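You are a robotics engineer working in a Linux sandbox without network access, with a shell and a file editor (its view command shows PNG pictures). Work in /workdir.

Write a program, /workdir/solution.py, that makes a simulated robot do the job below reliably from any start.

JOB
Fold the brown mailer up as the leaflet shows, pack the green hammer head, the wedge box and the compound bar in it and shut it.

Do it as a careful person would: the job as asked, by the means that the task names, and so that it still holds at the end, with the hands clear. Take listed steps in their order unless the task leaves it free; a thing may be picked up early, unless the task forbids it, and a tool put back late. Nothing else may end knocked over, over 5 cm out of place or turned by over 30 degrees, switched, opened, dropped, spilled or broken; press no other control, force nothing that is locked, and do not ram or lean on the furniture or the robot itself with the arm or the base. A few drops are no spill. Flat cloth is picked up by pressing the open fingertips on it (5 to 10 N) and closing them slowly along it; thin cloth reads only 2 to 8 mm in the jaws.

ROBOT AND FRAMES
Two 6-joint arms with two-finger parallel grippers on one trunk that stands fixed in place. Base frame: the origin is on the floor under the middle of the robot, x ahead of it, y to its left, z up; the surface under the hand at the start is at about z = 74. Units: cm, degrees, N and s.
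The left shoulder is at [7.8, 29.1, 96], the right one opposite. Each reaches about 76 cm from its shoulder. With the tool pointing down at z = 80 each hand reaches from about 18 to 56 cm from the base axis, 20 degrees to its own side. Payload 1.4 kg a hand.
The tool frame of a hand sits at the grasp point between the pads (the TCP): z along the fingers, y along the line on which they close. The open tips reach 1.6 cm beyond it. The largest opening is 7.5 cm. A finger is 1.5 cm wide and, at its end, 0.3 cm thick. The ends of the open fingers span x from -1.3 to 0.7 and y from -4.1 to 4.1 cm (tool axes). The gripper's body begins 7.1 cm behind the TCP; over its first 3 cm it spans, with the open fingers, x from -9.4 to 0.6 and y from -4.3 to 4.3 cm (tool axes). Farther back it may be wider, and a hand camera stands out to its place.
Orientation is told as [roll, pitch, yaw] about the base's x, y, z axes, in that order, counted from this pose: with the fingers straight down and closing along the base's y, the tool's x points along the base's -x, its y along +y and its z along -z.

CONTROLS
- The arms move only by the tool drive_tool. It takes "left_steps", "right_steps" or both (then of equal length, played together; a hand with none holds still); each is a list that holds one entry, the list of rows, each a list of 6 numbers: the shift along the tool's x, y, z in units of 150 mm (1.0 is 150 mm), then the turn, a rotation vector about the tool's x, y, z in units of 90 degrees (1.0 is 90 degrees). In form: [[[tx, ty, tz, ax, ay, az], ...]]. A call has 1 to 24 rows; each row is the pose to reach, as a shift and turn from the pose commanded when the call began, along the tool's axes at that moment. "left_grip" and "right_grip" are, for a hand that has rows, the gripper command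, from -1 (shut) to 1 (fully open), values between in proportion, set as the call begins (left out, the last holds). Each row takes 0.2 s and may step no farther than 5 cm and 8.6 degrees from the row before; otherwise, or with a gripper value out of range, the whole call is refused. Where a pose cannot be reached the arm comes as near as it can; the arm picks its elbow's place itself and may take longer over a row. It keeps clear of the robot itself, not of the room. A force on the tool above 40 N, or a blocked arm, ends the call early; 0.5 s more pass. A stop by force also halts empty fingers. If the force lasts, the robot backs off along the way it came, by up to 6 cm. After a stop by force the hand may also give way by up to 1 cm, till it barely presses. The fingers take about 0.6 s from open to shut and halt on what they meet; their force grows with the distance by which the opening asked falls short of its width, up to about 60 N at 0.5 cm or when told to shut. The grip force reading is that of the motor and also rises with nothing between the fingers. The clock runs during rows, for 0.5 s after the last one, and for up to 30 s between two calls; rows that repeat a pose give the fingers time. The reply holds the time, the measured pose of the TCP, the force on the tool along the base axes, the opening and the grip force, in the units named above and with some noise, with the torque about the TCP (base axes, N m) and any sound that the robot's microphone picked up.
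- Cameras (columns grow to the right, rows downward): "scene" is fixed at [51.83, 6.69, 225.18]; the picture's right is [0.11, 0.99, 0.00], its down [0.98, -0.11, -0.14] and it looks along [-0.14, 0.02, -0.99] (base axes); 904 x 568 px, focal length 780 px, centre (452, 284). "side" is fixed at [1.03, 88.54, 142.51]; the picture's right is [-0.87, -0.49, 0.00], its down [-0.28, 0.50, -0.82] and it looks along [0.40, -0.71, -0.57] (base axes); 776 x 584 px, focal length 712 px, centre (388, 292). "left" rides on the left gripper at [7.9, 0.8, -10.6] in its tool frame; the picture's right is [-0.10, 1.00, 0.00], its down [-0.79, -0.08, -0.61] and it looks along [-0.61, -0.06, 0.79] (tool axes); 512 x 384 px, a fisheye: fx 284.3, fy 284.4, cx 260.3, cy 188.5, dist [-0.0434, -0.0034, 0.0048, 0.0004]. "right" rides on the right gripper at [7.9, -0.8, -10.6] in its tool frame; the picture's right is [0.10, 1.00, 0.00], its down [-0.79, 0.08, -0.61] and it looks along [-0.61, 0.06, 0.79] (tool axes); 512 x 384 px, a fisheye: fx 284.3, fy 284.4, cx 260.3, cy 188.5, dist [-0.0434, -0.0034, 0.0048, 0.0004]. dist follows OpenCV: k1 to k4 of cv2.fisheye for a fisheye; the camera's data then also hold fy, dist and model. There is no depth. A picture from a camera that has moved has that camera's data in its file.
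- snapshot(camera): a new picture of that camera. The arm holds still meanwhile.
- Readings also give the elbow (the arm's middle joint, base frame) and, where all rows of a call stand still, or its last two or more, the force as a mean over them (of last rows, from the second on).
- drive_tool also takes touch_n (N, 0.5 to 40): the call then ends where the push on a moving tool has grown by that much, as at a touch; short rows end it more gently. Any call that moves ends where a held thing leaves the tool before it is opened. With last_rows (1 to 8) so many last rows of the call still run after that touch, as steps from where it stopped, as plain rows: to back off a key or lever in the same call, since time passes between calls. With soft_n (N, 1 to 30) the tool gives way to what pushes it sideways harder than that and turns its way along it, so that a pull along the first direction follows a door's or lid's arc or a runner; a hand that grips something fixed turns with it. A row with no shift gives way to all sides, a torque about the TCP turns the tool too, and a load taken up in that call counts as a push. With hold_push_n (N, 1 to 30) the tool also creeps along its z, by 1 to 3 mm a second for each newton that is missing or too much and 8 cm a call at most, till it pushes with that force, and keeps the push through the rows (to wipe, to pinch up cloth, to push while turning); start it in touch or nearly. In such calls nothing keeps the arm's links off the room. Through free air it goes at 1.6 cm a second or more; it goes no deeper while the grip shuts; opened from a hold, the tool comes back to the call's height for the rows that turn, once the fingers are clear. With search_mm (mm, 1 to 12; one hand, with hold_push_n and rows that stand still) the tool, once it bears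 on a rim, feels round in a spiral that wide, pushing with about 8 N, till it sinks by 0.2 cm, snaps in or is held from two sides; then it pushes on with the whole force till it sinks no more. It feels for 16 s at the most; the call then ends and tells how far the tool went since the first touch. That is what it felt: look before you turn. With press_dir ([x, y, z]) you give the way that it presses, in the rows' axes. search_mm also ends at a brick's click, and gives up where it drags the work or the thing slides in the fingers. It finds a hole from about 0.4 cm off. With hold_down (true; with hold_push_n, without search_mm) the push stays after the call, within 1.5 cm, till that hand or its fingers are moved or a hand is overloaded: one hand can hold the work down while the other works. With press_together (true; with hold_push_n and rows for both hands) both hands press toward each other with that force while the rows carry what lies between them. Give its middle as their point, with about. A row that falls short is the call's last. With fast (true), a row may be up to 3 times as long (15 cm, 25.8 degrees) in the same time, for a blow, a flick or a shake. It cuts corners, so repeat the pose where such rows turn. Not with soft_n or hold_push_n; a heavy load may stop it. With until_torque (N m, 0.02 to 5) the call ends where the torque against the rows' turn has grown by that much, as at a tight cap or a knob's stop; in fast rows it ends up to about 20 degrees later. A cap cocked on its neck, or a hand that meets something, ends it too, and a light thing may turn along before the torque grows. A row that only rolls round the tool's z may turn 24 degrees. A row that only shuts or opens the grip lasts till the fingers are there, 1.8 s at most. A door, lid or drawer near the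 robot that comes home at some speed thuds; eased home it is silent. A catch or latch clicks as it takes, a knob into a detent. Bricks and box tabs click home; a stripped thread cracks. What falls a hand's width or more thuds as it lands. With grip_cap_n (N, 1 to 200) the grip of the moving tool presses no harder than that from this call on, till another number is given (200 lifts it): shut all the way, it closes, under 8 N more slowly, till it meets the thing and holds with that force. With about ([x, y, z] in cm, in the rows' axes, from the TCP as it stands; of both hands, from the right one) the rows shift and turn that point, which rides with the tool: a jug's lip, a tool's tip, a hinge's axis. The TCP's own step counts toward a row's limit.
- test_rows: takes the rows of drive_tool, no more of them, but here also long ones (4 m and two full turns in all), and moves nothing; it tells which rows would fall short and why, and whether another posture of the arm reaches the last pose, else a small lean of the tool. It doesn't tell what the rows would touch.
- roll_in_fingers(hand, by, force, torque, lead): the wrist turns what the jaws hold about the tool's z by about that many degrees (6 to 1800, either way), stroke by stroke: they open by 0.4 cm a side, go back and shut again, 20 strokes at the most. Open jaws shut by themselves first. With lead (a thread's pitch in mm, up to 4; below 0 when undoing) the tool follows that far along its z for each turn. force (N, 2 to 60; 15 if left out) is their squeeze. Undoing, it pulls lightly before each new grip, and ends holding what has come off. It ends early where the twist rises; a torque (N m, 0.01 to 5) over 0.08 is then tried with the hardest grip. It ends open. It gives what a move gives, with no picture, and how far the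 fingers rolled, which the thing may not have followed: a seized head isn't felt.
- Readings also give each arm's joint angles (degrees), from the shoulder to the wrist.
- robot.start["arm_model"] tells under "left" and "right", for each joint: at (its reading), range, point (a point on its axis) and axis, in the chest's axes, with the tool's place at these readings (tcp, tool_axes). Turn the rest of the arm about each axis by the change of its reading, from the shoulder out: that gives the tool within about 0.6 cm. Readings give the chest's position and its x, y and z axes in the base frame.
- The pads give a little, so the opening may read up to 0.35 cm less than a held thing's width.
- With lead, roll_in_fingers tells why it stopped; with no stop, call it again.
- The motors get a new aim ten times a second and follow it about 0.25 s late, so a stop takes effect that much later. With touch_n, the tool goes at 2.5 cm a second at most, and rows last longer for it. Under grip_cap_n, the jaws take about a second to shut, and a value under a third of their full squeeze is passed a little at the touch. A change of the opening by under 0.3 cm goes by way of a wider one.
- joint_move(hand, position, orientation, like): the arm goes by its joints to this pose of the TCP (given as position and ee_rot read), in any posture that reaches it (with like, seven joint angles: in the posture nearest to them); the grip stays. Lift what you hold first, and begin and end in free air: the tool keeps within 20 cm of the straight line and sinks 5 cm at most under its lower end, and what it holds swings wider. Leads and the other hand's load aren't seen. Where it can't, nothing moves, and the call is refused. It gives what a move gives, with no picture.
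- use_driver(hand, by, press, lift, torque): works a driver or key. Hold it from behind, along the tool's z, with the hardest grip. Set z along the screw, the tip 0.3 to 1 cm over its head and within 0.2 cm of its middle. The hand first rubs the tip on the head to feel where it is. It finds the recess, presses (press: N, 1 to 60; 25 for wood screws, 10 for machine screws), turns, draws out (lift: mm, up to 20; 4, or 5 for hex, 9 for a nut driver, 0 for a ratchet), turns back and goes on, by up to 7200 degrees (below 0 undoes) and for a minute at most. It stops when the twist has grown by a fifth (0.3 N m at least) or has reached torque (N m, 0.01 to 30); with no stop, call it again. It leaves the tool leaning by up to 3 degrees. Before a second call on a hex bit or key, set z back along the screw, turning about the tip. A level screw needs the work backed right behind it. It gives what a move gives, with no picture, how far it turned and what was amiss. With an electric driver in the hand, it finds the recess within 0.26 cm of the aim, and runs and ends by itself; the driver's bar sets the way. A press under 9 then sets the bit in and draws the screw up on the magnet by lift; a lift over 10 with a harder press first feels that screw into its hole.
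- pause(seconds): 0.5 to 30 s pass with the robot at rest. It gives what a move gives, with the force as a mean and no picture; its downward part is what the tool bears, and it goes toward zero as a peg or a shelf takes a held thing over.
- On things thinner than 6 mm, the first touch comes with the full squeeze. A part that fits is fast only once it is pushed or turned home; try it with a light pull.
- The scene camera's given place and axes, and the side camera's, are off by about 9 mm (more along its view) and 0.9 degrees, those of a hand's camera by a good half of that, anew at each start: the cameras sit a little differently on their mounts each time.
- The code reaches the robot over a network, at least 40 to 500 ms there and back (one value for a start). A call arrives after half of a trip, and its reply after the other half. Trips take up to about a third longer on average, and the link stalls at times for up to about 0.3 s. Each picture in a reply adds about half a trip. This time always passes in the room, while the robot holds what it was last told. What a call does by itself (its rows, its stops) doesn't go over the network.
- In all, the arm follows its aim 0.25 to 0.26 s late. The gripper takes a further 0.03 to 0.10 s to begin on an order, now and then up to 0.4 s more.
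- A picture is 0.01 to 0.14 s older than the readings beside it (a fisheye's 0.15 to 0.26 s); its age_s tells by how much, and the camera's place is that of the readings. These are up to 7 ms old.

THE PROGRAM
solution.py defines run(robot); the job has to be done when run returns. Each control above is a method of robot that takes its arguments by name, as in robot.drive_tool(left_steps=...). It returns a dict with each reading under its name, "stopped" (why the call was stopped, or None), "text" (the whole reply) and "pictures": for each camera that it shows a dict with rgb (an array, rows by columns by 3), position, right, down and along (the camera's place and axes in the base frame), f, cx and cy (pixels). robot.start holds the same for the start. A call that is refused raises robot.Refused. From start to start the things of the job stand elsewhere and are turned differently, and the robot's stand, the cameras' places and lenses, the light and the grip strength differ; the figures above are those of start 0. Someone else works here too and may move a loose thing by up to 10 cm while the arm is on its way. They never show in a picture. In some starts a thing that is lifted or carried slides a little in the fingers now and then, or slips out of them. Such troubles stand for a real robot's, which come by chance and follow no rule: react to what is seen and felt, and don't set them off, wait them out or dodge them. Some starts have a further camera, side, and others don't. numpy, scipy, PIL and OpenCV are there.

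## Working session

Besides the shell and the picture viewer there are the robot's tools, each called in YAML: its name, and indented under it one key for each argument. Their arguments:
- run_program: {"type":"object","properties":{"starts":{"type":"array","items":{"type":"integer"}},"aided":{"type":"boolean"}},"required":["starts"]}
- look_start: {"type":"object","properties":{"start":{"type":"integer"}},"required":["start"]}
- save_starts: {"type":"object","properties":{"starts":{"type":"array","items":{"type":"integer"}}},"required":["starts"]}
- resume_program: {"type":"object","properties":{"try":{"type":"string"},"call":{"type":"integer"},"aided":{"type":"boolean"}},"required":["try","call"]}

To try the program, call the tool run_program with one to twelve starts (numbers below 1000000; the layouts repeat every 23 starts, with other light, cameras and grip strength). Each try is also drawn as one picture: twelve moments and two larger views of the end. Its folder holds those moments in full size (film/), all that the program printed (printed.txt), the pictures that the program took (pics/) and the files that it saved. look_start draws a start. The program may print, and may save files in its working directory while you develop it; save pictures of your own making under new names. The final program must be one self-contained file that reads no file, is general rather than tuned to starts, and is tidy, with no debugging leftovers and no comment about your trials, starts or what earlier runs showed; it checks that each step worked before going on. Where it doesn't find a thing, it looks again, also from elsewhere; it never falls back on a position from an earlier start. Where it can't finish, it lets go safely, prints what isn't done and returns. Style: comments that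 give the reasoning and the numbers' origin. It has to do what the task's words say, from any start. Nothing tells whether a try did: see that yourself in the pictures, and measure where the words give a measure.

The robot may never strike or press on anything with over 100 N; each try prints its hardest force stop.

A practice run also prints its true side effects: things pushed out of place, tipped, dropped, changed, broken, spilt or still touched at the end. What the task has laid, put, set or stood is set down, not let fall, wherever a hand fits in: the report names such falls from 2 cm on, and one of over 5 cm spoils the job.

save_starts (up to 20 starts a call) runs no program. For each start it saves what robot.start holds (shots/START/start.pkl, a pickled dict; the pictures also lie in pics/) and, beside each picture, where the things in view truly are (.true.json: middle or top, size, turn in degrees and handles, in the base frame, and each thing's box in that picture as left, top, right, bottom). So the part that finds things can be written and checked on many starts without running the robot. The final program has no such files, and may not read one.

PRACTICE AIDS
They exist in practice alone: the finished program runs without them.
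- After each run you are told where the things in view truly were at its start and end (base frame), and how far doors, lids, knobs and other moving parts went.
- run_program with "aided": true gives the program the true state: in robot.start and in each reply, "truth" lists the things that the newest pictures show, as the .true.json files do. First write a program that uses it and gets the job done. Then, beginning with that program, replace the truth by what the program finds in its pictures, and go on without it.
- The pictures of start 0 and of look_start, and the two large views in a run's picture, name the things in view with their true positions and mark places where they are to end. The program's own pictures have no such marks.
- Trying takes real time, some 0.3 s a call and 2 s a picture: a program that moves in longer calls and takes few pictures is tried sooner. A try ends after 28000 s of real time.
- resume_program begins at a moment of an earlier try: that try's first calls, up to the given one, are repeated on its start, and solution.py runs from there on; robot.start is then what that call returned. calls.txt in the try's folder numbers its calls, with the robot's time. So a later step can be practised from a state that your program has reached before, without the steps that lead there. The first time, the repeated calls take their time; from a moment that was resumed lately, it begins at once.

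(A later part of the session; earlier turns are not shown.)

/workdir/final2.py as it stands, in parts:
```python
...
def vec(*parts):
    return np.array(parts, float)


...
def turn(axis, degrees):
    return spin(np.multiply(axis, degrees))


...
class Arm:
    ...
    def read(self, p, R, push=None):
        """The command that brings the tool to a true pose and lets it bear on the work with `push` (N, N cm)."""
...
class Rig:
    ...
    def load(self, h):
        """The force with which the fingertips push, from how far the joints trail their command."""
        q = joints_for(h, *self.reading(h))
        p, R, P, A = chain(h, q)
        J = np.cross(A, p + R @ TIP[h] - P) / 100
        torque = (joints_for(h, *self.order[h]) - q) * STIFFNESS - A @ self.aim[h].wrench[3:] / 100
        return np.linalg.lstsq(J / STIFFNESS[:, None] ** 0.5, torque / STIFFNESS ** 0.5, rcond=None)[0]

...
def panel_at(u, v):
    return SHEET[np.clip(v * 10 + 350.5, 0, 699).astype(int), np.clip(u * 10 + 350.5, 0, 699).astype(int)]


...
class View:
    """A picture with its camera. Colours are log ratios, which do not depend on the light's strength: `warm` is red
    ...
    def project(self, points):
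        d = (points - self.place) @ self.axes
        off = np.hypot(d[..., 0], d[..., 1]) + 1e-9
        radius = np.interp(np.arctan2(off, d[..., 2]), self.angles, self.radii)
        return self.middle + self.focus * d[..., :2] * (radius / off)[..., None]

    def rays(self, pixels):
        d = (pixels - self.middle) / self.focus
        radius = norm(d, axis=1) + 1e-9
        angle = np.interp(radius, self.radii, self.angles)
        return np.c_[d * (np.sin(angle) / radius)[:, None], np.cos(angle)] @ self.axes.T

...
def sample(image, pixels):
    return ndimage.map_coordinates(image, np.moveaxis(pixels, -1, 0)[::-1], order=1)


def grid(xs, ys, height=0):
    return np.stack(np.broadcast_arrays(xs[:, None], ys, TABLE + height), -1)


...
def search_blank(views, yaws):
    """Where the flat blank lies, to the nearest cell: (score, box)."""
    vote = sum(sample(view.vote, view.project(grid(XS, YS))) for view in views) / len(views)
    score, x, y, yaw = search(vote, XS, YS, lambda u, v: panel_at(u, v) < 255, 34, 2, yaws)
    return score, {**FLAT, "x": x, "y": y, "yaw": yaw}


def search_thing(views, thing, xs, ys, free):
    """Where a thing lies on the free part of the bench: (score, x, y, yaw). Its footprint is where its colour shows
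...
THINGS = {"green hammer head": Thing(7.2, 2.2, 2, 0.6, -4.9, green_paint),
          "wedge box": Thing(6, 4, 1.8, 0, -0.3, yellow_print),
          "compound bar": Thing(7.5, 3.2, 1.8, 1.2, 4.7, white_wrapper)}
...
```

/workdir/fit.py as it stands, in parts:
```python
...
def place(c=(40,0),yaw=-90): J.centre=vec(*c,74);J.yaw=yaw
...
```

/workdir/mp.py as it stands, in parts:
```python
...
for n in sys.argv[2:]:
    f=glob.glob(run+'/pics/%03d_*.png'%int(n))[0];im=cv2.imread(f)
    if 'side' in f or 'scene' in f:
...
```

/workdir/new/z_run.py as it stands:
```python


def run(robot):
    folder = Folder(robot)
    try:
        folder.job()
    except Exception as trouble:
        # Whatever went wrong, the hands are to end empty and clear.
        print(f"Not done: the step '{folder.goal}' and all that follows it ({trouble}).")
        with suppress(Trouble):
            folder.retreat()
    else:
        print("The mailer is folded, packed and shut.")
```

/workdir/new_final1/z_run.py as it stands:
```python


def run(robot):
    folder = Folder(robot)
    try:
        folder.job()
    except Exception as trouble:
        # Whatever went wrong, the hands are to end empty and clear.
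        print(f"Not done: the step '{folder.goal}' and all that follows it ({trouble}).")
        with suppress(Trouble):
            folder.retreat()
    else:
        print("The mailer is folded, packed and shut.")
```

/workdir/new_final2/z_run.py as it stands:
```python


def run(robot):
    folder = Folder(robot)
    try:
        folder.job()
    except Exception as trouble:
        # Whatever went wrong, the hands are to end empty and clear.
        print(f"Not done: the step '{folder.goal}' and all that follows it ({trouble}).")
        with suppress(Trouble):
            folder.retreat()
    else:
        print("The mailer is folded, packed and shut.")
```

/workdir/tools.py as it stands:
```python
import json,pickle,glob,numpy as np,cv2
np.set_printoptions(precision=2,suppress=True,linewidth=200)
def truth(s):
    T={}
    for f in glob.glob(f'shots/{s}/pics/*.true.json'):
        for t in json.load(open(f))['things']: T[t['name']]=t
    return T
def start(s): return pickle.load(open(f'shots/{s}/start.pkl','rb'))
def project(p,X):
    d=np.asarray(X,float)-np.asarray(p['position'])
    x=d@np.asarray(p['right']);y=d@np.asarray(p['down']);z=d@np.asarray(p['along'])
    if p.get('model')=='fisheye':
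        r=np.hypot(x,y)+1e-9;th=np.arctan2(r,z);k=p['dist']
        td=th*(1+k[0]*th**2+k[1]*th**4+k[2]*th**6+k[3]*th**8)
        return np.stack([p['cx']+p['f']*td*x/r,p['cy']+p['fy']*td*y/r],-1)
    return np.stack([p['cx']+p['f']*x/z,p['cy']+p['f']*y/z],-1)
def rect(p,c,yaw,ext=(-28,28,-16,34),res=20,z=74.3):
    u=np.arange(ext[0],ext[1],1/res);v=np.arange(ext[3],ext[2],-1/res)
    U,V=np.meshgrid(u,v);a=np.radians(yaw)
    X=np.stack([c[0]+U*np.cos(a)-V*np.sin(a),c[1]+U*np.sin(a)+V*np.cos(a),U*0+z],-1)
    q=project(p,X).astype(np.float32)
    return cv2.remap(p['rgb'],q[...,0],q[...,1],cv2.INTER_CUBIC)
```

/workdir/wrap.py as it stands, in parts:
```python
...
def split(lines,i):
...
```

View /workdir/v/a.png

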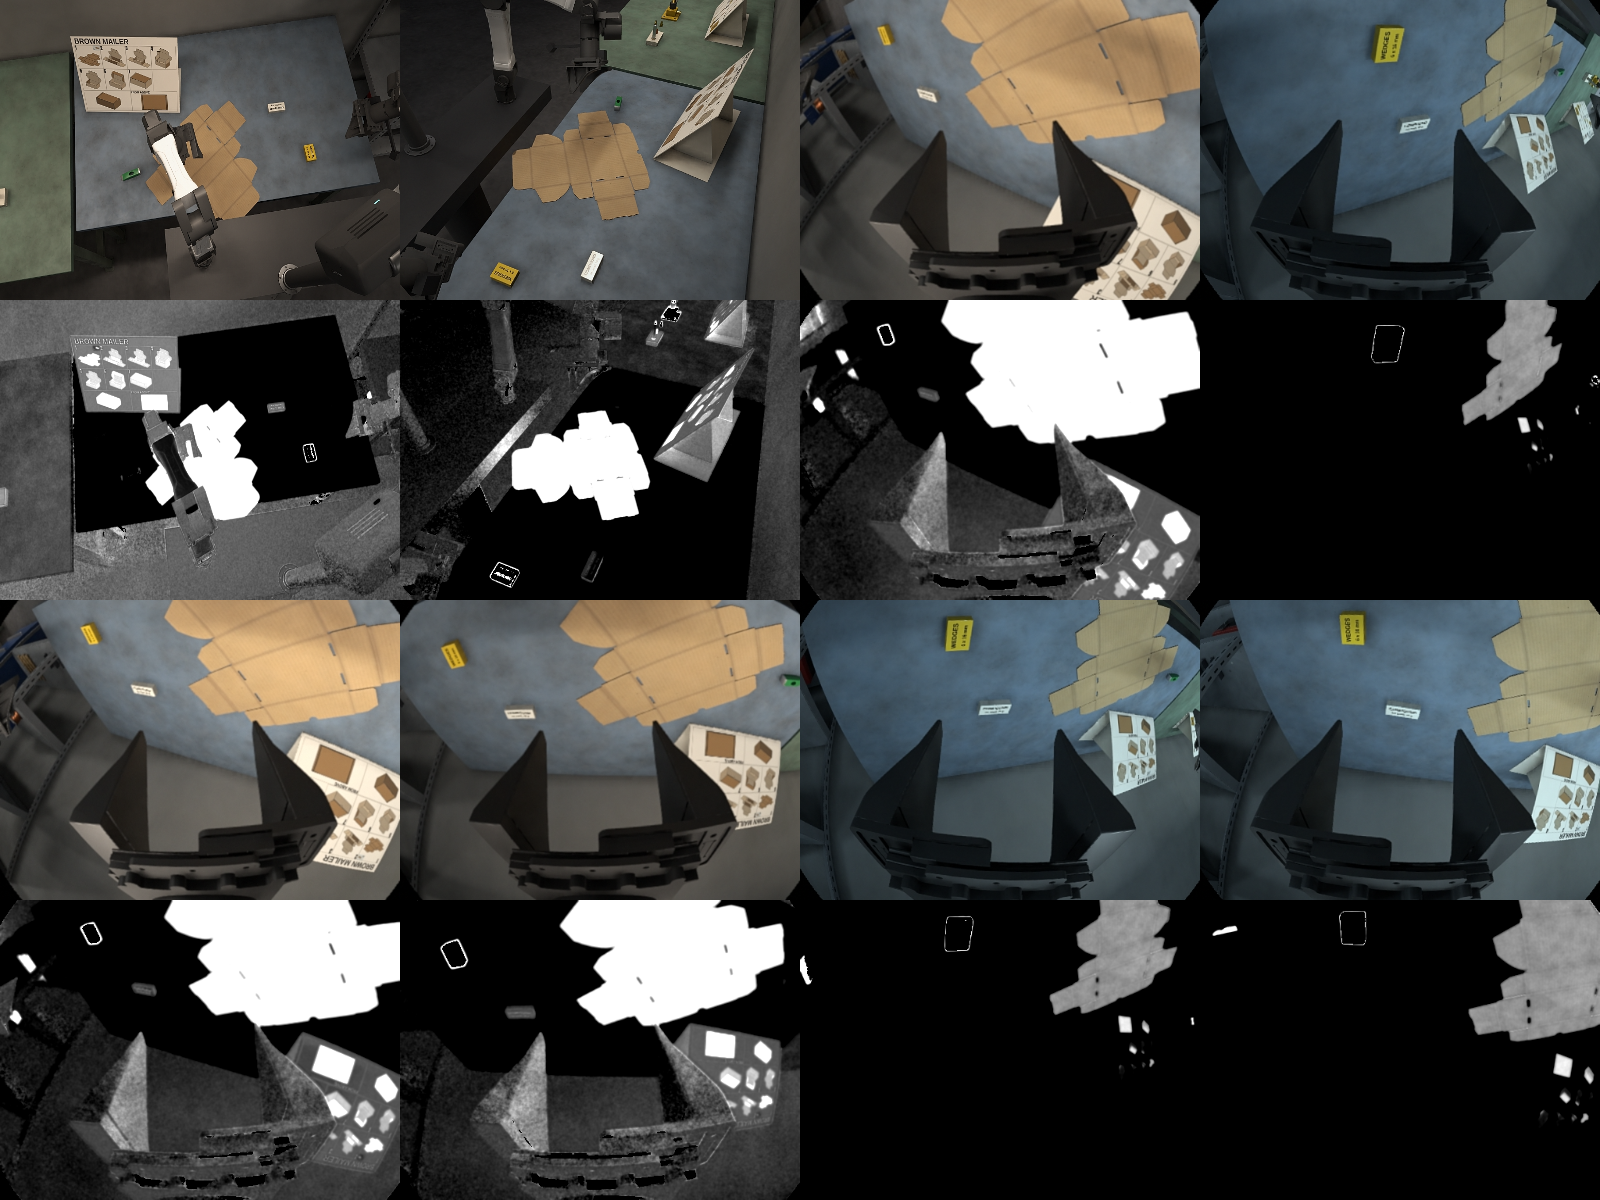

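```bash
cd /workdir && cat > /tmp/cs.py <<'E'
import glob, json, sys, numpy as np, cv2
from PIL import Image
sys.path.insert(0,'.')
import final2 as S
def pic(f):
    p=json.load(open(f[:-3]+'json')); p['rgb']=np.array(Image.open(f).convert('RGB')); return p
runs={}
for r in sorted(glob.glob('runs/*_start*')):
    if glob.glob(r+'/pics/003_scene.png'): runs[r.split('start')[1]]=r
rows=[]
for s,r in runs.items():
    fs=[f for f in sorted(glob.glob(r+'/pics/00[3-6]*.png'))]
    vs={}
    for f in fs:
        n=f.split('_')[-1][:-4]
        if n not in vs: vs[n]=S.View(n,pic(f),S.vec(-0.12,0.01))
    sc,b=S.search_blank([v for n,v in vs.items() if n not in S.SIGN],range(-180,180,4))
    cells=S.grid(np.arange(24.,62),np.arange(-45.,46))
    u=(cells-(b['x'],b['y'],74))@S.turn(S.UP,b['yaw'])
    on=S.panel_at(u[...,0],u[...,1])<255
    from scipy import ndimage as N
    inn=N.binary_erosion(on,iterations=3); off=~N.binary_dilation(on,iterations=5)
    line=s.rjust(6)
    for n,v in vs.items():
        px=v.project(cells); ok=(S.sample(v.clear,px)>.9); L=S.sample(v.light,px); w=S.sample(v.warm,px)-0.12; g=S.sample(v.green,px)+0.01
        if n in S.SIGN: ok&=px[...,1]<150
        a=ok&inn&(w>0.1); o=ok&off
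        if a.sum()<20 or o.sum()<20: continue
        x=(np.median(w[a]),np.median(w[o]),np.median(g[a]),np.median(g[o]))
        rows.append(x)
        line+=' | %s %.2f %.2f d%.2f'%(n[:2],x[0],x[1],x[0]-x[1])
    print(line)
R=np.array(rows)
for k,nm in ((R[:,0],'card warm'),(R[:,1],'bench warm'),(R[:,0]-R[:,1],'diff'),(R[:,2],'card green'),(R[:,3],'bench green'),(R[:,2]-R[:,3],'gdiff')):
    print(nm,np.percentile(k,[0,2,16,50,84,98,100]).round(2))
E
python3 /tmp/cs.py
```

```text
    18 | sc 0.45 -0.19 d0.64 | si 0.48 -0.17 d0.65 | le 0.54 -0.10 d0.63 | ri 0.50 -0.15 d0.65
     6 | sc 0.57 -0.07 d0.64 | si 0.61 -0.03 d0.64 | le 0.50 -0.14 d0.64 | ri 0.58 -0.06 d0.64
     7 | sc 0.55 -0.09 d0.64 | si 0.61 -0.03 d0.64 | le 0.55 -0.10 d0.65 | ri 0.61 -0.06 d0.67
     1 | sc 0.53 -0.10 d0.63 | si 0.52 -0.14 d0.66 | le 0.53 -0.10 d0.63 | ri 0.49 -0.16 d0.65
    11 | sc 0.61 0.01 d0.60 | si 0.59 0.01 d0.58 | le 0.55 -0.06 d0.61 | ri 0.53 -0.09 d0.62
    12 | sc 0.60 -0.04 d0.63 | si 0.59 -0.05 d0.64 | le 0.64 -0.01 d0.64 | ri 0.67 0.03 d0.64
    16 | sc 0.49 -0.15 d0.63 | si 0.52 -0.12 d0.64 | le 0.50 -0.13 d0.63 | ri 0.47 -0.18 d0.65
    17 | sc 0.58 -0.06 d0.64 | si 0.54 -0.11 d0.64 | le 0.53 -0.12 d0.65 | ri 0.60 -0.04 d0.64
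     2 | sc 0.44 -0.20 d0.63 | si 0.49 -0.01 d0.50 | le 0.53 -0.13 d0.66 | ri 0.54 -0.11 d0.65
     0 | sc 0.56 -0.07 d0.64 | si 0.54 -0.11 d0.65 | le 0.55 -0.12 d0.67 | ri 0.53 -0.12 d0.66
    10 | sc 0.50 -0.13 d0.63 | si 0.49 -0.15 d0.63 | le 0.45 -0.18 d0.63 | ri 0.50 -0.15 d0.66
    19 | sc 0.46 -0.17 d0.63 | si 0.54 -0.10 d0.64 | le 0.46 -0.19 d0.65 | ri 0.53 -0.10 d0.63
    21 | sc 0.49 -0.12 d0.60 | si 0.48 -0.14 d0.62 | le 0.45 -0.17 d0.62 | ri 0.45 -0.18 d0.63
     3 | sc 0.48 -0.15 d0.62 | si 0.48 -0.16 d0.63 | le 0.50 -0.14 d0.64 | ri 0.57 -0.07 d0.64
     4 | sc 0.65 0.01 d0.63 | si 0.58 -0.07 d0.65 | le 0.64 -0.01 d0.65 | ri 0.60 -0.07 d0.66
     9 | sc 0.44 -0.19 d0.63 | si 0.41 -0.25 d0.66 | le 0.43 -0.23 d0.66 | ri 0.42 -0.23 d0.65
     5 | sc 0.43 -0.20 d0.63 | si 0.50 -0.14 d0.64 | le 0.48 -0.17 d0.65 | ri 0.45 -0.20 d0.66
     8 | sc 0.55 -0.08 d0.62 | si 0.58 -0.06 d0.63 | le 0.62 -0.01 d0.64 | ri 0.56 -0.08 d0.64
    13 | sc 0.56 -0.03 d0.59 | si 0.50 -0.11 d0.61 | le 0.53 -0.09 d0.62 | ri 0.48 -0.15 d0.63
    14 | sc 0.50 -0.14 d0.64 | si 0.47 -0.17 d0.64 | le 0.47 -0.16 d0.62 | ri 0.51 -0.15 d0.66
    15 | sc 0.60 -0.03 d0.63 | si 0.50 -0.13 d0.63 | le 0.59 -0.05 d0.64 | ri 0.52 -0.12 d0.65
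    20 | sc 0.50 -0.13 d0.63 | si 0.44 -0.20 d0.64 | le 0.45 -0.19 d0.64 | ri 0.47 -0.17 d0.65
    22 | sc 0.51 -0.13 d0.64 | si 0.56 -0.07 d0.63 | le 0.50 -0.17 d0.67 | ri 0.66 0.01 d0.65
  1001 | sc 0.52 -0.12 d0.64 | si 0.50 -0.13 d0.63 | le 0.62 -0.02 d0.64 | ri 0.51 -0.14 d0.65
 10010 | sc 0.52 -0.10 d0.63 | si 0.46 -0.17 d0.63 | le 0.52 -0.12 d0.63 | ri 0.64 -0.01 d0.65
  2002 | sc 0.46 -0.17 d0.63 | si 0.50 -0.14 d0.64 | le 0.44 -0.20 d0.64 | ri 0.56 -0.11 d0.66
  3003 | sc 0.65 0.01 d0.64 | si 0.42 -0.22 d0.64 | le 0.56 -0.08 d0.64 | ri 0.52 -0.13 d0.65
  4004 | sc 0.49 -0.16 d0.65 | si 0.51 -0.13 d0.64 | le 0.46 -0.21 d0.67 | ri 0.43 -0.23 d0.66
  5005 | sc 0.49 -0.15 d0.63 | si 0.56 -0.10 d0.65 | le 0.51 -0.14 d0.65 | ri 0.46 -0.21 d0.68
  6006 | sc 0.53 -0.12 d0.65 | si 0.55 -0.12 d0.66 | le 0.47 -0.19 d0.66 | ri 0.46 -0.20 d0.66
  7007 | sc 0.59 -0.04 d0.63 | si 0.58 -0.06 d0.65 | le 0.53 -0.12 d0.65 | ri 0.56 -0.09 d0.65
  8008 | sc 0.47 -0.15 d0.62 | si 0.51 -0.11 d0.62 | le 0.77 0.15 d0.63 | ri 0.54 -0.11 d0.65
  9009 | sc 0.48 -0.12 d0.60 | si 0.49 -0.14 d0.63 | le 0.48 -0.13 d0.61 | ri 0.51 -0.14 d0.64
 11011 | sc 0.50 -0.13 d0.63 | si 0.56 -0.07 d0.63 | le 0.62 -0.04 d0.65 | ri 0.56 -0.09 d0.65
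 12012 | sc 0.57 -0.07 d0.64 | si 0.45 -0.19 d0.65 | le 0.44 -0.20 d0.64 | ri 0.43 -0.22 d0.65
 13013 | sc 0.48 -0.13 d0.61 | si 0.49 -0.12 d0.62 | le 0.45 -0.16 d0.61 | ri 0.54 -0.10 d0.64
 14014 | sc 0.47 -0.13 d0.59 | si 0.54 -0.07 d0.61 | le 0.49 -0.14 d0.63 | ri 0.39 -0.24 d0.63
 15015 | sc 0.59 -0.03 d0.61 | si 0.55 -0.08 d0.63 | le 0.54 -0.10 d0.65 | ri 0.50 -0.14 d0.64
 16016 | sc 0.61 -0.01 d0.63 | si 0.56 -0.08 d0.64 | le 0.55 -0.09 d0.64 | ri 0.57 -0.09 d0.66
 17017 | sc 0.53 -0.10 d0.64 | si 0.52 -0.14 d0.66 | le 0.52 -0.13 d0.65 | ri 0.50 -0.16 d0.66
 18018 | sc 0.57 -0.07 d0.63 | si 0.47 -0.16 d0.63 | le 0.54 -0.11 d0.65 | ri 0.46 -0.19 d0.66
 19019 | sc 0.58 -0.05 d0.63 | si 0.52 -0.12 d0.63 | le 0.53 -0.11 d0.64 | ri 0.53 -0.11 d0.64
 20020 | sc 0.52 -0.11 d0.63 | si 0.51 -0.13 d0.64 | le 0.55 -0.09 d0.63 | ri 0.53 -0.13 d0.65
 21021 | sc 0.60 -0.04 d0.64 | si 0.46 -0.18 d0.64 | le 0.50 -0.17 d0.67 | ri 0.44 -0.22 d0.67
 22022 | sc 0.55 -0.08 d0.63 | si 0.51 -0.10 d0.61 | le 0.54 -0.11 d0.65 | ri 0.47 -0.17 d0.65
 23023 | sc 0.58 -0.05 d0.62 | si 0.54 -0.06 d0.61 | le 0.60 -0.04 d0.64 | ri 0.53 -0.11 d0.64
 24024 | sc 0.58 -0.05 d0.63 | si 0.49 -0.14 d0.64 | le 0.48 -0.16 d0.64 | ri 0.48 -0.16 d0.64
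 25025 | sc 0.52 -0.10 d0.62 | si 0.39 -0.25 d0.64 | le 0.51 -0.11 d0.62 | ri 0.60 -0.02 d0.62
 26026 | sc 0.44 -0.20 d0.64 | si 0.47 -0.19 d0.66 | le 0.47 -0.17 d0.64 | ri 0.56 -0.11 d0.66
 27027 | sc 0.61 -0.04 d0.65 | si 0.56 -0.09 d0.64 | le 0.55 -0.11 d0.66 | ri 0.26 -0.41 d0.66
 28028 | sc 0.43 -0.20 d0.64 | si 0.50 -0.14 d0.64 | le 0.52 -0.12 d0.64 | ri 0.49 -0.18 d0.66
 29029 | sc 0.46 -0.18 d0.64 | si 0.47 -0.18 d0.65 | le 0.37 -0.28 d0.64 | ri 0.49 -0.15 d0.65
 30030 | sc 0.43 -0.21 d0.64 | si 0.36 -0.29 d0.65 | le 0.45 -0.22 d0.66 | ri 0.36 -0.29 d0.65
 31031 | sc 0.45 -0.18 d0.63 | si 0.47 -0.16 d0.63 | le 0.51 -0.13 d0.64 | ri 0.51 -0.15 d0.66
 32032 | sc 0.54 -0.05 d0.59 | si 0.48 -0.14 d0.62 | le 0.50 -0.12 d0.62 | ri 0.57 -0.06 d0.63
 33033 | sc 0.49 -0.15 d0.64 | si 0.71 0.10 d0.61 | le 0.52 -0.14 d0.66 | ri 0.49 -0.16 d0.65
card warm [0.26 0.39 0.46 0.51 0.58 0.65 0.77]
bench warm [-0.41 -0.25 -0.18 -0.13 -0.06  0.01  0.15]
diff [0.5  0.6  0.63 0.64 0.65 0.67 0.68]
card green [0.02 0.04 0.05 0.06 0.07 0.09 0.15]
bench green [-0.04 -0.02 -0.    0.01  0.02  0.04  0.09]
gdiff [0.04 0.05 0.05 0.05 0.06 0.06 0.06]
```

```bash
cd /workdir && ls runs/091_start31031/pics | grep png | sed -n 28,130p | sed 's/.png//' | tr '\n' ' '; echo; ls runs/091_start30030/pics | grep png | sed -n 28,60p | sed 's/.png//' | tr '\n' ' '; echo; cat dev2.py; cat rv.py | head -40; cat load.py
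```

```text
052_right 054_right 057_right 059_scene 060_side 064_left 075_scene 076_side 077_left 078_right 081_right 090_scene 091_side 092_left 093_right 094_scene 095_side 096_left 097_right 100_right 102_scene 103_side 104_left 105_right 108_right 110_scene 111_side 112_left 113_right 116_right 118_scene 119_side 120_left 121_right 124_right 126_scene 127_side 128_left 129_right 132_right 134_scene 135_side 136_left 137_right 138_scene 139_side 140_left 141_right 142_scene 143_side 144_left 145_right 148_right 150_scene 151_side 152_left 153_right 156_right 158_scene 159_side 160_left 161_right 164_right 166_scene 167_side 168_left 169_right 172_right 174_scene 175_side 176_left 177_right 180_right 182_scene 183_side 184_left 185_right 186_scene 187_side 188_left 189_right 190_scene 191_side 192_left 193_right 196_right 198_scene 199_side 200_left 201_right 204_right 206_scene 207_side 208_left 209_right 212_right 214_scene 215_side 216_left 217_right 220_right 222_scene 223_side 
052_right 055_right 057_right 059_scene 060_side 061_scene 062_side 063_left 064_right 066_left 068_left 071_left 073_left 075_left 077_left 080_left 082_left 084_left 086_left 089_left 092_right 094_right 097_right 099_right 101_right 104_right 106_right 108_right 110_right 113_right 115_right 118_scene 119_side 


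import pickle, traceback, zlib, base64
np.set_printoptions(precision=1, suppress=True, linewidth=200, legacy='1.25')
NOTES = ['']; _print = print
LONG = {'front wall': 'front', 'back wall': 'back', 'lid': 'lid', 'tuck flap': 'flap'}
for _s in SIGN:
    LONG.update({f'{_s} {a}': f'{_s} {b}' for a, b in (('front ear', 'front ear'), ('back ear', 'back ear'), ('outer wall', 'wall'), ('wall top', 'rim'), ('inner wall', 'liner'), ('lid wing', 'wing'))})
def brief(n): return n[:2] if ' ' not in n else n[0].upper() + {'wall': 'w', 'rim': 'r', 'liner': 'l', 'wing': 'g', 'front ear': 'fe', 'back ear': 'be'}[n.split(' ', 1)[1]]
class Spy:
    def __init__(s, robot): s.r = robot; s.start = robot.start; s.Refused = robot.Refused; s.log = []; s.true = dict(FLAT); s.items = {}; s.pics = []; s.fresh = set()
    def __getattr__(s, name):
        def f(**kw):
            try: r = getattr(s.r, name)(**kw)
            except s.Refused as e: print('   REFUSED', name, str(e)[:200]); raise
            s.log.append((name, kw, {k: v for k, v in r.items() if k != 'pictures'}))
            for l in r['text'].split('\n'):
                if l and not l.startswith(('left_', 'right_', 'chest', 'clock', 'taken')) and 'joints allow' not in l and 'stops so far' not in l: print('   >>', l[:160])
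            if name == 'snapshot':
                s.pics.append(r['pictures'][kw['camera']])
                for t in r.get('truth', ()):
                    if t['name'] == 'brown mailer': s.true.update(x=t['centre'][0], y=t['centre'][1], z=t['centre'][2] - 74.1, yaw=t['yaw'], tilt=t['tilt']); s.fresh.add('x')
                    elif 'mailer' not in t['name']: s.items[t['name']] = (*t['centre'], t['yaw'], t['tilt'])
                    elif 'now' in t and t['name'][13:] in LONG: s.true[LONG[t['name'][13:]]] = t['now']; s.fresh.add(LONG[t['name'][13:]])
            return r
        return f
class Dev(BASE):
    def __init__(s, robot):
        if STATE:
            Rig.__init__(s, robot); s.__dict__.update(pickle.loads(zlib.decompress(base64.b64decode(STATE)))); s.aim = {h: Way(*w) for h, w in s.aim.items()}; robot.true.update(s.truth0)
            for h in SIGN: s.arm[h].fix = s.fix[h]
        else: super().__init__(robot)
        s.shots = []; s.shown = {}; s.states = []
    def shoot(s, *cameras):
        s.robot.fresh = set(); views = super().shoot(*cameras)
        pics = [{**p, 'rgb': cv2.imencode('.png', np.asarray(p['rgb'], np.uint8))[1]} for p in s.robot.pics[-len(cameras):]] if KEEP else [{**p, 'rgb': None} for p in s.robot.pics[-len(cameras):]]
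        s.robot.pics = []
        s.shots.append(dict(tag='/'.join(f.name for f in traceback.extract_stack()[-5:-1]), clock=s.last['clock'], call=len(s.robot.log), cams=cameras, pics=pics, poses=[(v.place, v.axes, v.cast) for v in views],
                            balls=np.vstack([s.balls(h) for h in SIGN]), box=dict(s.box), true=dict(s.robot.true), fresh=s.robot.fresh, items=dict(s.robot.items)))
        return views
    def gauge(s):
        T = s.robot.true; G = s.G; p = G[0] + turn(UP, G[2]) @ (vec(T['x'], T['y'], 0) - G[1])
        return {**{k: T[k] for k in NAMES[1:]}, 'x': p[0], 'y': p[1], 'yaw': T['yaw'] + G[2]}
    def calibrate(s, leans):
        super().calibrate(leans); T = s.robot.true
        s.turns = getattr(s, 'turns', []) + [wrap(s.box['yaw'] - T['yaw'])]
        s.G = s.centre, vec(T['x'], T['y'], 0), np.mean(s.turns)
    def see(s, *a):
        before, unsure = dict(s.box), dict(s.unsure)
        try: super().see(*a)
        finally: g = s.gauge(); s.shots[-1].update(box=before, unsure=unsure, gauge=g, seen=dict(s.box), used=1, fast=dict(s.fast))
        s.note('SEE', len(s.shots) - 1, s.cost, *['!%s %.1f' % (brief(k), s.box[k]) for k in g if (k in POSE or k in s.robot.fresh) and abs(wrap(s.box[k] - g[k])) > {'x': .5, 'y': .5, 'yaw': 2}.get(k, 5)])
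    def note(s, *a):
        if a[-1] in ('left', 'right') if isinstance(a[-1], str) else 0: a = *a[:-1], s.lag(a[-1]), s.opening(a[-1])
        T = s.robot.true; ch = {k: T[k] for k in NAMES[1:] if abs(T[k] - s.shown.get(k, 0)) > 2}; s.shown.update(ch)
        print(' ', *[round(float(x), 2) if isinstance(x, (float, np.floating)) else x for x in a], '| t%.0f' % s.last['clock'], '%g %g %g' % (T['x'], T['y'], T['yaw']) * (a[0] in ('SEE', 'stroke')), *['%s=%.0f' % (brief(k), v) for k, v in ch.items()])
    def keep(s, tag):
        d = {k: v for k, v in s.__dict__.items() if k not in ('robot', 'last', 'shots', 'states', 'shown', 'note', 'pack')}
        d.update(aim={h: tuple(w) for h, w in s.aim.items()}, sightings=[], arm=None, fix={h: s.arm[h].fix for h in SIGN}, truth0=dict(s.robot.true)); del d['arm']
        s.states.append((len(s.robot.log), tag, zlib.compress(pickle.dumps(d)))); print('#%d' % len(s.robot.log), tag)
    def achieve(s, goal, done, action, *a):
        super().achieve(goal, done, lambda *a: (s.keep(' '.join([action.__name__, *map(str, a)])), action(*a)), *a)
    def shut(s): s.keep('shut'); super().shut()
    def read_box(s, views):
        s.cost, box = super().read_box(views); return s.cost, box
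    def save(s):
        pickle.dump(dict(shots=s.shots, states=s.states, **{k: getattr(s, k, None) for k in ('placings', 'trusted', 'mount', 'cast', 'obstacles', 'brink', 'free', 'edge', 'things')}, fix={h: s.arm[h].fix for h in SIGN}), open('shots.pkl', 'wb'))
KEEP = False; VISION = False; STATE = None
def run(robot):
    global print
    print = lambda *a: NOTES.append(' '.join(map(str, a)))
    spy = Spy(robot); d = Dev(spy)
    try: exp(d)
    except Exception as e: print('FAIL', getattr(d, 'goal', 0), repr(e)[:200], [(f.name, f.lineno) for f in traceback.extract_tb(e.__traceback__)][2:])
    finally: open('notes.txt', 'w').write('\n'.join(NOTES) + '\n'); _print(NOTES[-1]); d.save(); pickle.dump(spy.log, open('log.pkl', 'wb'))
def peek(d):
    note = d.note
    def f(*a): d.shoot(*d.fixed, *SIGN); note(*a); print("      stale:", *[k for k in ("front", "back") if k not in d.robot.fresh]) if {"front", "back"} - d.robot.fresh else 0
    d.note = f
def peek2(d, *tags):
    note = d.note
    def f(*a):
        if str(a[0]).split()[0] in tags: d.shoot(*d.fixed, *SIGN)
        note(*a)
    d.note = f
from tools import *
exec(open('/workdir/load.py').read())
class Run:
    def __init__(s,name):
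        s.dir=sorted(glob.glob('/workdir/runs/'+name))[0];s.__dict__.update(pickle.load(open(s.dir+'/shots.pkl','rb')))
        files=sorted(glob.glob(s.dir+'/pics/*.png'),key=lambda f:int(f.split('/')[-1].split('_')[0]));n=sum(len(x['cams']) for x in s.shots);files=files[len(files)-n:]
        for x in s.shots:
            x['files']=[files.pop(0) for c in x['cams']];assert all(f.endswith(c+'.png') for f,c in zip(x['files'],x['cams']))
    def views(s,i,e=None):
        x=s.shots[i];out=[]
        for c,p,f,(pl,ax,cast) in zip(x['cams'],x['pics'],x['files'],x['poses']):
            rgb=cv2.imread(f)[...,::-1];v=View(c,{**p,'rgb':rgb},e.cast[c] if e else cast);v.rgb=rgb;v.place,v.axes=pl,ax;e and e.locate(v);v.hide(x['balls']);out.append(v)
        return out
    def eyes(s):
        import types
        st=start(int(s.dir.split('start')[-1])%23);e=Folder(types.SimpleNamespace(start=st));e.mount=s.mount;e.cast=s.cast;e.trusted=s.trusted
        for h in SIGN: e.arm[h].fix=s.fix[h]
        return e
def sheet(ims,n,size=(400,300)):
    ims=[cv2.resize(np.ascontiguousarray(i),size,interpolation=cv2.INTER_AREA) for i in ims]
    while len(ims)%n: ims.append(ims[0]*0)
    cv2.imwrite('/workdir/v/a.png',np.vstack([np.hstack(ims[i:i+n]) for i in range(0,len(ims),n)])[...,::-1])
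def crop(v,box,size=(400,300),draw=(),pad=15):
    px=v.project(posed(box));lo=np.maximum(px.min(0)-pad,0);hi=np.minimum(px.max(0)+pad,v.rgb.shape[1::-1]);k=min(size/np.maximum(hi-lo,20));M=np.array([[k,0,-k*lo[0]],[0,k,-k*lo[1]]])
    im=cv2.warpAffine(v.rgb,M,size,flags=cv2.INTER_CUBIC);im=np.uint8(np.clip(im*(200/max(20,np.percentile(im,98))),0,255))
    for b,c in draw:
        m=v.match(b,3)
        for p in v.project(posed(b,m.panel,m.point)): cv2.circle(im,tuple(((p-lo)*k).round().astype(int).tolist()),1,c,-1)
    return im
import glob
for _f in sorted(glob.glob('/workdir/new/[a-y]_*.py')): exec(compile(open(_f).read(),_f,'exec'))
np.set_printoptions(precision=2,suppress=True,linewidth=200)
```

```bash
cd /workdir && ls runs/091_start31031/pics | grep png | sed -n 130,160p | sed 's/.png//' | tr '\n' ' '; cat > mf.py <<'E'
"""mf.py RUN n n n : montage of whole pictures"""
import sys,glob,cv2,numpy as np
run=sorted(glob.glob('runs/'+sys.argv[1]+'*'))[0];out=[]
for n in sys.argv[2:]:
    f=glob.glob(run+'/pics/%03d_*.png'%int(n))[0];im=cv2.resize(cv2.imread(f),(480,340),interpolation=cv2.INTER_AREA)
    cv2.putText(im,n,(4,16),0,.5,(255,255,0),1,cv2.LINE_AA);out.append(im)
while len(out)%3: out.append(out[0]*0)
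cv2.imwrite('v/a.png',np.vstack([np.hstack(out[i:i+3]) for i in range(0,len(out),3)]))
E
python3 mf.py 091_start31031 75 81 90 91 93 100 108 196 220
```

```text
223_side 224_left 225_right 228_right 230_scene 231_side 232_left 233_right 234_scene 235_side 236_left 237_right 238_scene 239_side 240_left 241_right 244_right 246_scene 247_side 248_left 249_right 252_right 254_scene 255_side 256_left 257_right 260_right 271_scene 272_side 273_left 274_right 
```

View /workdir/v/a.png

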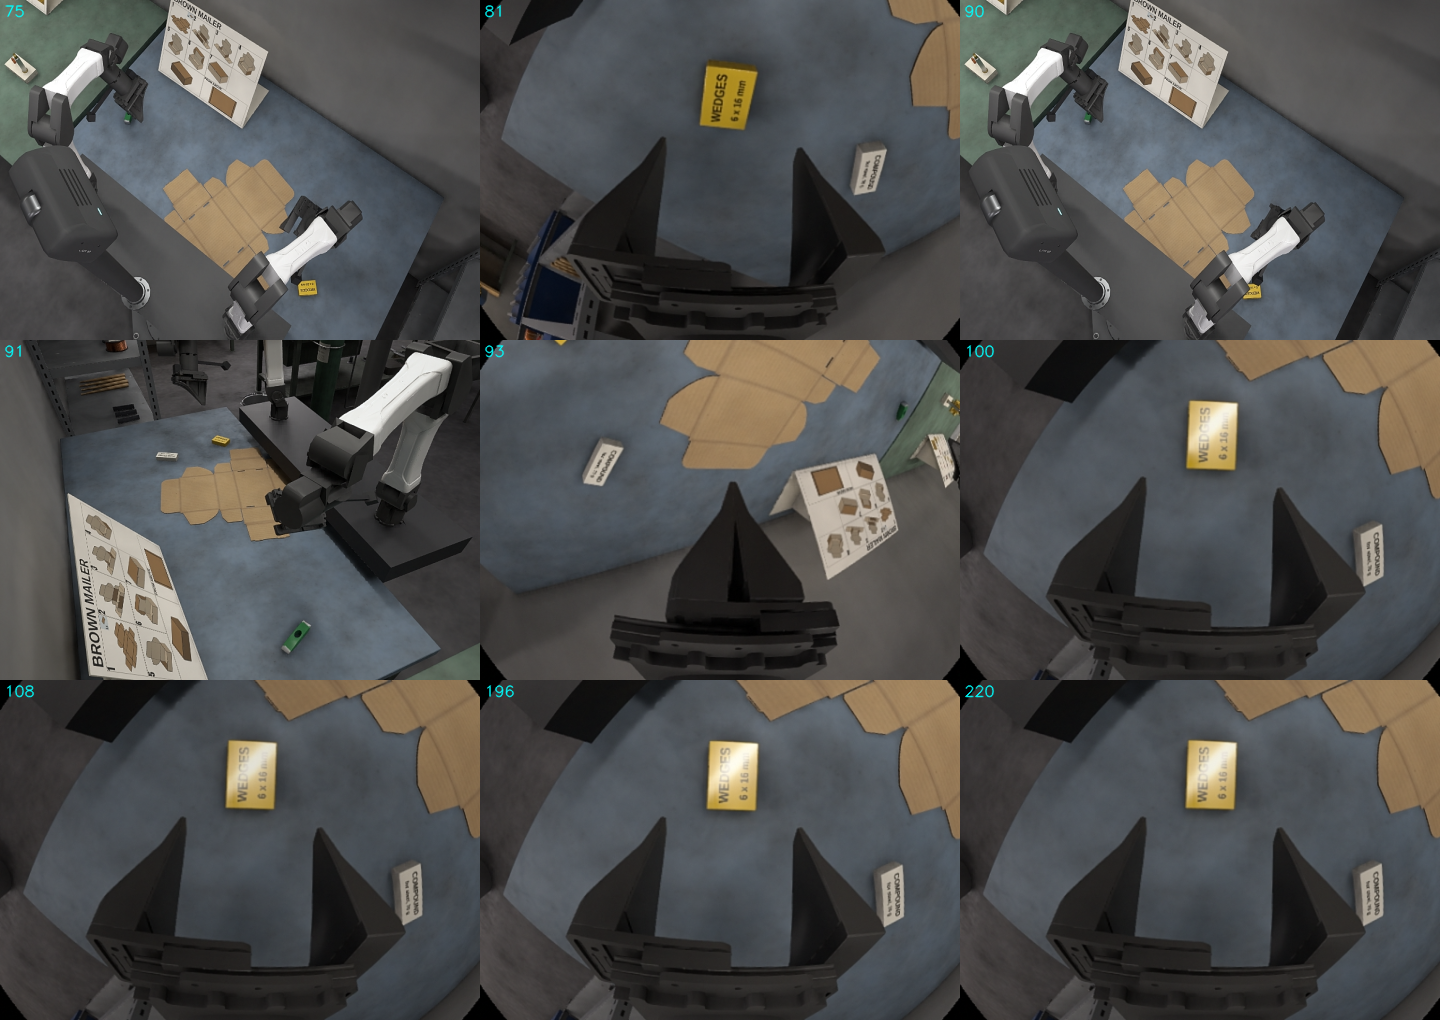

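```bash
cd /workdir && cat > /tmp/wg.py <<'E'
import json, sys
from PIL import Image
exec(open('load.py').read())
def pic(f):
    p=json.load(open(f[:-3]+'json')); p['rgb']=np.array(Image.open(f).convert('RGB')); return p
f='runs/091_start31031/pics/100_right.png'
v=View('right',pic(f),vec(-0.14,0.01))
span=np.arange(-7,7,0.25)
r=v.rays(np.array([[268.,107.]]))[0]; c=v.place+r*(75.8-v.place[2])/r[2]; print(c)
th=THINGS['wedge box']
print(search_thing([v],th,c[0]+span,c[1]+span,np.ones((100,151),np.float32)))
px=v.project(grid(c[0]+span,c[1]+span,1.8))
w,g,l=(sample(i,px) for i in (v.warm,v.green,v.light))
print((w[12:44:2,12:44:2]).round(1)); print((l-np.median(l))[12:44:2,12:44:2].round(1)); print(g[12:44:2,12:44:2].round(2))
print((w>1.1).sum(),(w>0.22).sum(),(w>0.85).sum())
E
python3 /tmp/wg.py; sed -n '/def packed/,/def fold_wing/p' new/h_fold.py new/z_run.py | head -90; sed -n '/def retreat/,/def achieve/p' new/h_fold.py new/z_run.py
```

```text
[ 26.28 -38.7   75.8 ]
(np.float32(0.031106254), np.float64(26.026360199463138), np.float64(-42.1956746559677), 45.0)
[[0.  0.  0.  0.  0.  0.  0.  0.  0.  0.  0.  0.  0.  0.  0.  0. ]
 [0.  0.  0.  0.  0.  0.  0.  0.  0.  0.  0.  0.  0.  0.  0.  0. ]
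 [0.  0.  0.  0.  0.  0.  0.  0.  0.  0.2 0.9 0.4 0.  0.  0.  0. ]
 [0.  0.  0.  0.  0.  0.  0.  0.  0.4 0.8 0.7 0.7 0.2 0.  0.  0. ]
 [0.  0.  0.  0.  0.  0.  0.1 0.7 0.7 0.7 0.5 0.6 0.7 0.1 0.  0. ]
 [0.  0.  0.  0.  0.  0.1 0.7 0.6 0.6 0.4 0.5 0.4 0.5 0.5 0.1 0. ]
 [0.  0.  0.  0.  0.3 0.5 0.5 0.4 0.3 0.3 0.3 0.3 0.3 0.4 0.4 0. ]
 [0.  0.  0.  0.6 0.5 0.5 0.3 0.3 0.2 0.2 0.2 0.2 0.2 0.2 0.2 0.3]
 [0.  0.  1.1 1.2 0.7 0.4 0.4 0.3 0.3 0.3 0.3 0.2 0.3 0.3 0.3 0.1]
 [0.  0.1 1.5 1.2 0.6 0.5 0.5 0.6 0.5 0.4 0.4 0.5 0.5 0.5 0.1 0. ]
 [0.  0.1 0.5 1.1 0.7 0.8 0.7 0.7 0.6 0.4 0.5 0.6 0.6 0.1 0.  0. ]
 [0.  0.1 0.1 0.9 0.9 0.9 0.8 0.7 0.6 0.7 0.7 0.4 0.  0.  0.  0. ]
 [0.  0.  0.1 0.1 0.9 1.  0.7 0.8 0.8 0.7 0.2 0.  0.  0.  0.  0. ]
 [0.  0.  0.  0.1 0.1 1.  1.  1.  0.8 0.1 0.  0.  0.  0.  0.  0. ]
 [0.  0.  0.  0.1 0.1 0.3 1.1 0.6 0.1 0.  0.  0.  0.  0.  0.  0. ]
 [0.  0.  0.  0.  0.1 0.  0.1 0.1 0.  0.  0.  0.  0.  0.  0.  0. ]]
[[-0.   0.   0.   0.   0.  -0.   0.   0.  -0.  -0.1 -0.1 -0.  -0.  -0.   0.1  0.1]
 [-0.   0.   0.   0.  -0.  -0.   0.  -0.  -0.  -0.  -0.  -0.  -0.1 -0.   0.   0. ]
 [-0.   0.   0.  -0.  -0.  -0.  -0.  -0.1 -0.1 -0.2  0.7  0.1 -0.1 -0.1 -0.   0. ]
 [ 0.  -0.   0.  -0.  -0.1 -0.  -0.1 -0.2 -0.2  0.8  0.8  0.9 -0.2 -0.1 -0.   0. ]
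 [-0.  -0.  -0.  -0.  -0.1 -0.1 -0.2  0.2  0.9  0.9  0.7  0.9  0.9 -0.2 -0.1  0. ]
 [-0.  -0.  -0.  -0.1 -0.2 -0.3  0.7  0.9  0.9  0.8  0.9  0.8  1.   0.7 -0.1 -0. ]
 [-0.  -0.  -0.1 -0.2 -0.3  0.9  1.   1.   1.   1.   1.   1.   1.   1.   0.3 -0. ]
 [-0.1 -0.1 -0.2 -0.   0.9  1.   0.9  1.   1.   1.1  1.1  1.1  1.   1.1  1.1  0.1]
 [-0.1 -0.2  0.4  0.7  0.8  0.7  0.8  0.9  1.   1.   1.   1.   1.   1.   1.   0.1]
 [-0.1 -0.2  0.7  0.7  0.3  0.6  0.7  0.9  0.9  0.8  0.9  0.9  0.9  0.7 -0.1  0.1]
 [-0.1 -0.2 -0.2  0.7  0.4  0.8  0.8  0.9  0.8  0.8  0.9  0.9  0.3 -0.1 -0.1  0. ]
 [-0.  -0.1 -0.2  0.2  0.8  0.8  0.8  0.7  0.6  0.8  0.8 -0.1 -0.1 -0.  -0.   0.1]
 [ 0.  -0.  -0.1 -0.4  0.6  0.8  0.5  0.7  0.8  0.7 -0.3 -0.2 -0.1 -0.   0.   0. ]
 [-0.   0.  -0.  -0.2 -0.4  0.7  0.7  0.7  0.4 -0.3 -0.3 -0.2 -0.1 -0.1  0.   0. ]
 [ 0.   0.   0.  -0.1 -0.2 -0.3  0.7  0.1 -0.2 -0.2 -0.2 -0.1 -0.1 -0.   0.   0. ]
 [ 0.   0.  -0.   0.  -0.1 -0.1 -0.1 -0.1 -0.2 -0.2 -0.1 -0.1 -0.  -0.   0.   0. ]]
[[-0.01 -0.02  0.   -0.02 -0.   -0.   -0.01 -0.02 -0.   -0.   -0.01 -0.01 -0.01 -0.01 -0.01 -0.01]
 [-0.01 -0.01 -0.01 -0.   -0.01 -0.01 -0.01 -0.01 -0.02 -0.01 -0.01 -0.02 -0.01 -0.01 -0.01 -0.01]
 [-0.02 -0.01 -0.01 -0.01 -0.01 -0.   -0.01 -0.01 -0.01  0.01  0.2   0.06 -0.02 -0.01 -0.02 -0.01]
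 [-0.01 -0.01 -0.02 -0.   -0.02 -0.01 -0.01 -0.02  0.08  0.17  0.15  0.15  0.02 -0.01 -0.   -0.  ]
 [-0.01 -0.   -0.01 -0.01 -0.   -0.01 -0.01  0.15  0.13  0.12  0.07  0.09  0.12 -0.01 -0.01 -0.01]
 [-0.01 -0.01 -0.01  0.   -0.02 -0.02  0.14  0.11  0.1   0.05  0.06  0.05  0.09  0.08 -0.   -0.01]
 [-0.01 -0.01 -0.02 -0.01  0.03  0.08  0.07  0.06  0.03  0.02  0.02  0.04  0.04  0.05  0.05 -0.01]
 [-0.01 -0.01 -0.01  0.13  0.09  0.07  0.03  0.02  0.01  0.01  0.02  0.02  0.01  0.02  0.02  0.05]
 [-0.01  0.    0.29  0.31  0.14  0.05  0.05  0.03  0.04  0.03  0.03  0.02  0.02  0.03  0.04 -0.  ]
 [-0.01  0.02  0.49  0.32  0.12  0.06  0.06  0.1   0.09  0.04  0.06  0.06  0.07  0.09 -0.   -0.01]
 [-0.01 -0.01  0.12  0.27  0.13  0.16  0.15  0.12  0.09  0.05  0.08  0.09  0.12 -0.01 -0.01 -0.01]
 [-0.01 -0.02 -0.01  0.21  0.23  0.2   0.15  0.13  0.11  0.12  0.11  0.06 -0.01 -0.01 -0.01 -0.01]
 [-0.   -0.01 -0.   -0.01  0.22  0.23  0.15  0.15  0.18  0.15  0.02 -0.01 -0.01 -0.02  0.   -0.01]
 [-0.01 -0.01 -0.   -0.    0.    0.25  0.25  0.23  0.2   0.   -0.01 -0.01 -0.01 -0.01 -0.01 -0.01]
 [-0.01 -0.01 -0.01 -0.01 -0.    0.04  0.27  0.12 -0.01  0.   -0.02 -0.01 -0.01 -0.01 -0.01 -0.  ]
 [-0.01 -0.01 -0.01 -0.01 -0.01 -0.01  0.   -0.01 -0.01 -0.01 -0.01 -0.01 -0.01 -0.01 -0.01 -0.01]]
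12 453 62
    def packed(self, name):
        """Whether a thing was last seen between the walls."""
        return (abs((self.things[name][0] - self.centre) @ self.frame("right")) < (9.5, 6, 1)).all()

    def retreat(self):
        """Set down what is carried, take the pressure off, open the jaws and draw both hands clear."""
        self.expect({"front": self.sprung} if self.pincher else {})
        self.pincher = self.held = None
        for h in SIGN:
            if self.jaws[h] == 0 and self.opening(h) > 1.5:
                p, R = self.tip(h)
                with suppress(Trouble):
                    self.move({h: [Way(vec(*p[:2], TABLE + 0.7), R, step=1)]})
            p, R = self.tip(h)
            for away in (6 * UP - 8 * R[:, 2], -5 * R[:, 2], 4 * UP)[:3 * (p[2] < 93)]:
                with suppress(Trouble):
                    self.move({h: [Way(p, R)]})
                    self.move({h: [Way(p, R), Way(p, R), Way(p + away, R)]}, width=7 * (self.opening(h) > 0.08),
                              grip_cap_n=200)
                    break
        self.park(*SIGN)

    def achieve(self, goal, done, action, *arguments):
        """Do an action until a look shows that it is `done`, five times at most."""
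        self.goal = goal
        for tries in range(5):
            if done(tries):
                return
            try:
                action(*arguments)
            except Trouble as trouble:
                print(f"Trouble with the step '{goal}': {trouble}.")
                self.retreat()
                for name in THINGS.keys() & arguments:
                    self.seek(name)
            if "front" in self.fast:
                self.find_blank()
            else:
                self.see()
        require(done(5), "five tries did not do it")

    def bend(self, least, panels, action, *arguments):
        """Work creases until they rest above `least` degrees; each further try settles for a degree less."""
        self.achieve("fold the " + " and the ".join(panels),
                     lambda tries: min(self.box[name] for name in panels) > least - tries, action, *arguments)

    def prepare(self):
        """Calibrate, clear the work place and lay the blank there with its front wall toward the robot."""
        self.calibrate(LEANS)
        self.survey()
        for name in THINGS:
            self.achieve(f"clear the {name} away", lambda tries: self.aside(*self.things[name]), self.set_aside, name)
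        self.achieve("slide the mailer to where both hands reach it", lambda tries: self.lies_at(self.front_station()),
                     self.lay_out, tuple(self.front_station()))
        # A second round of views ties the calibration to the place where the folding is done.
        self.calibrate(LEANS[1::2])

    def erect(self):
        """The leaflet's first steps. The limits lie some 10 to 20 degrees under where a good fold comes to rest."""
        self.bend(30, ["front"], self.raise_front)
        self.bend(62, ["front"], self.crease_front)
        self.bend(18, ["back"], self.raise_back)
        self.bend(65, ["back"], self.crease_back)
        for h in SIGN:
            self.bend(62, [h + " back ear", h + " front ear"], self.fold_ears, h)
        self.achieve("lock the first side", lambda tries: len(self.loose_sides()) < 2, self.lock_side)
        self.achieve("lock the second side", lambda tries: not self.loose_sides(), self.lock_side)
        self.let_go()
        self.see()

    def close(self):
        """The leaflet's last steps: wings, flap and lid. A wing under 87 degrees would land on the rim."""
        if self.box["lid"] < 22:
            for h in SIGN:
                self.bend(88.5, [h + " wing"], self.fold_wing, h)
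            self.bend(29, ["flap"], self.bend_flap, "right")
        if self.pincher:
            self.let_go()
            self.see()
        self.goal = "shut the lid"
        self.shut()

    def is_shut(self):
        """Whether the lid lies level to 4 degrees with the hands off it; only a flap that is tucked in holds it so."""
        return self.box["back"] + self.box["lid"] > 176 and self.box["flap"] > 75

    def job(self):
        self.prepare()
        self.erect()
        for name in THINGS:
    def retreat(self):
        """Set down what is carried, take the pressure off, open the jaws and draw both hands clear."""
        self.expect({"front": self.sprung} if self.pincher else {})
        self.pincher = self.held = None
        for h in SIGN:
            if self.jaws[h] == 0 and self.opening(h) > 1.5:
                p, R = self.tip(h)
                with suppress(Trouble):
                    self.move({h: [Way(vec(*p[:2], TABLE + 0.7), R, step=1)]})
            p, R = self.tip(h)
            for away in (6 * UP - 8 * R[:, 2], -5 * R[:, 2], 4 * UP)[:3 * (p[2] < 93)]:
                with suppress(Trouble):
                    self.move({h: [Way(p, R)]})
                    self.move({h: [Way(p, R), Way(p, R), Way(p + away, R)]}, width=7 * (self.opening(h) > 0.08),
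                              grip_cap_n=200)
                    break
        self.park(*SIGN)

    def achieve(self, goal, done, action, *arguments):
```

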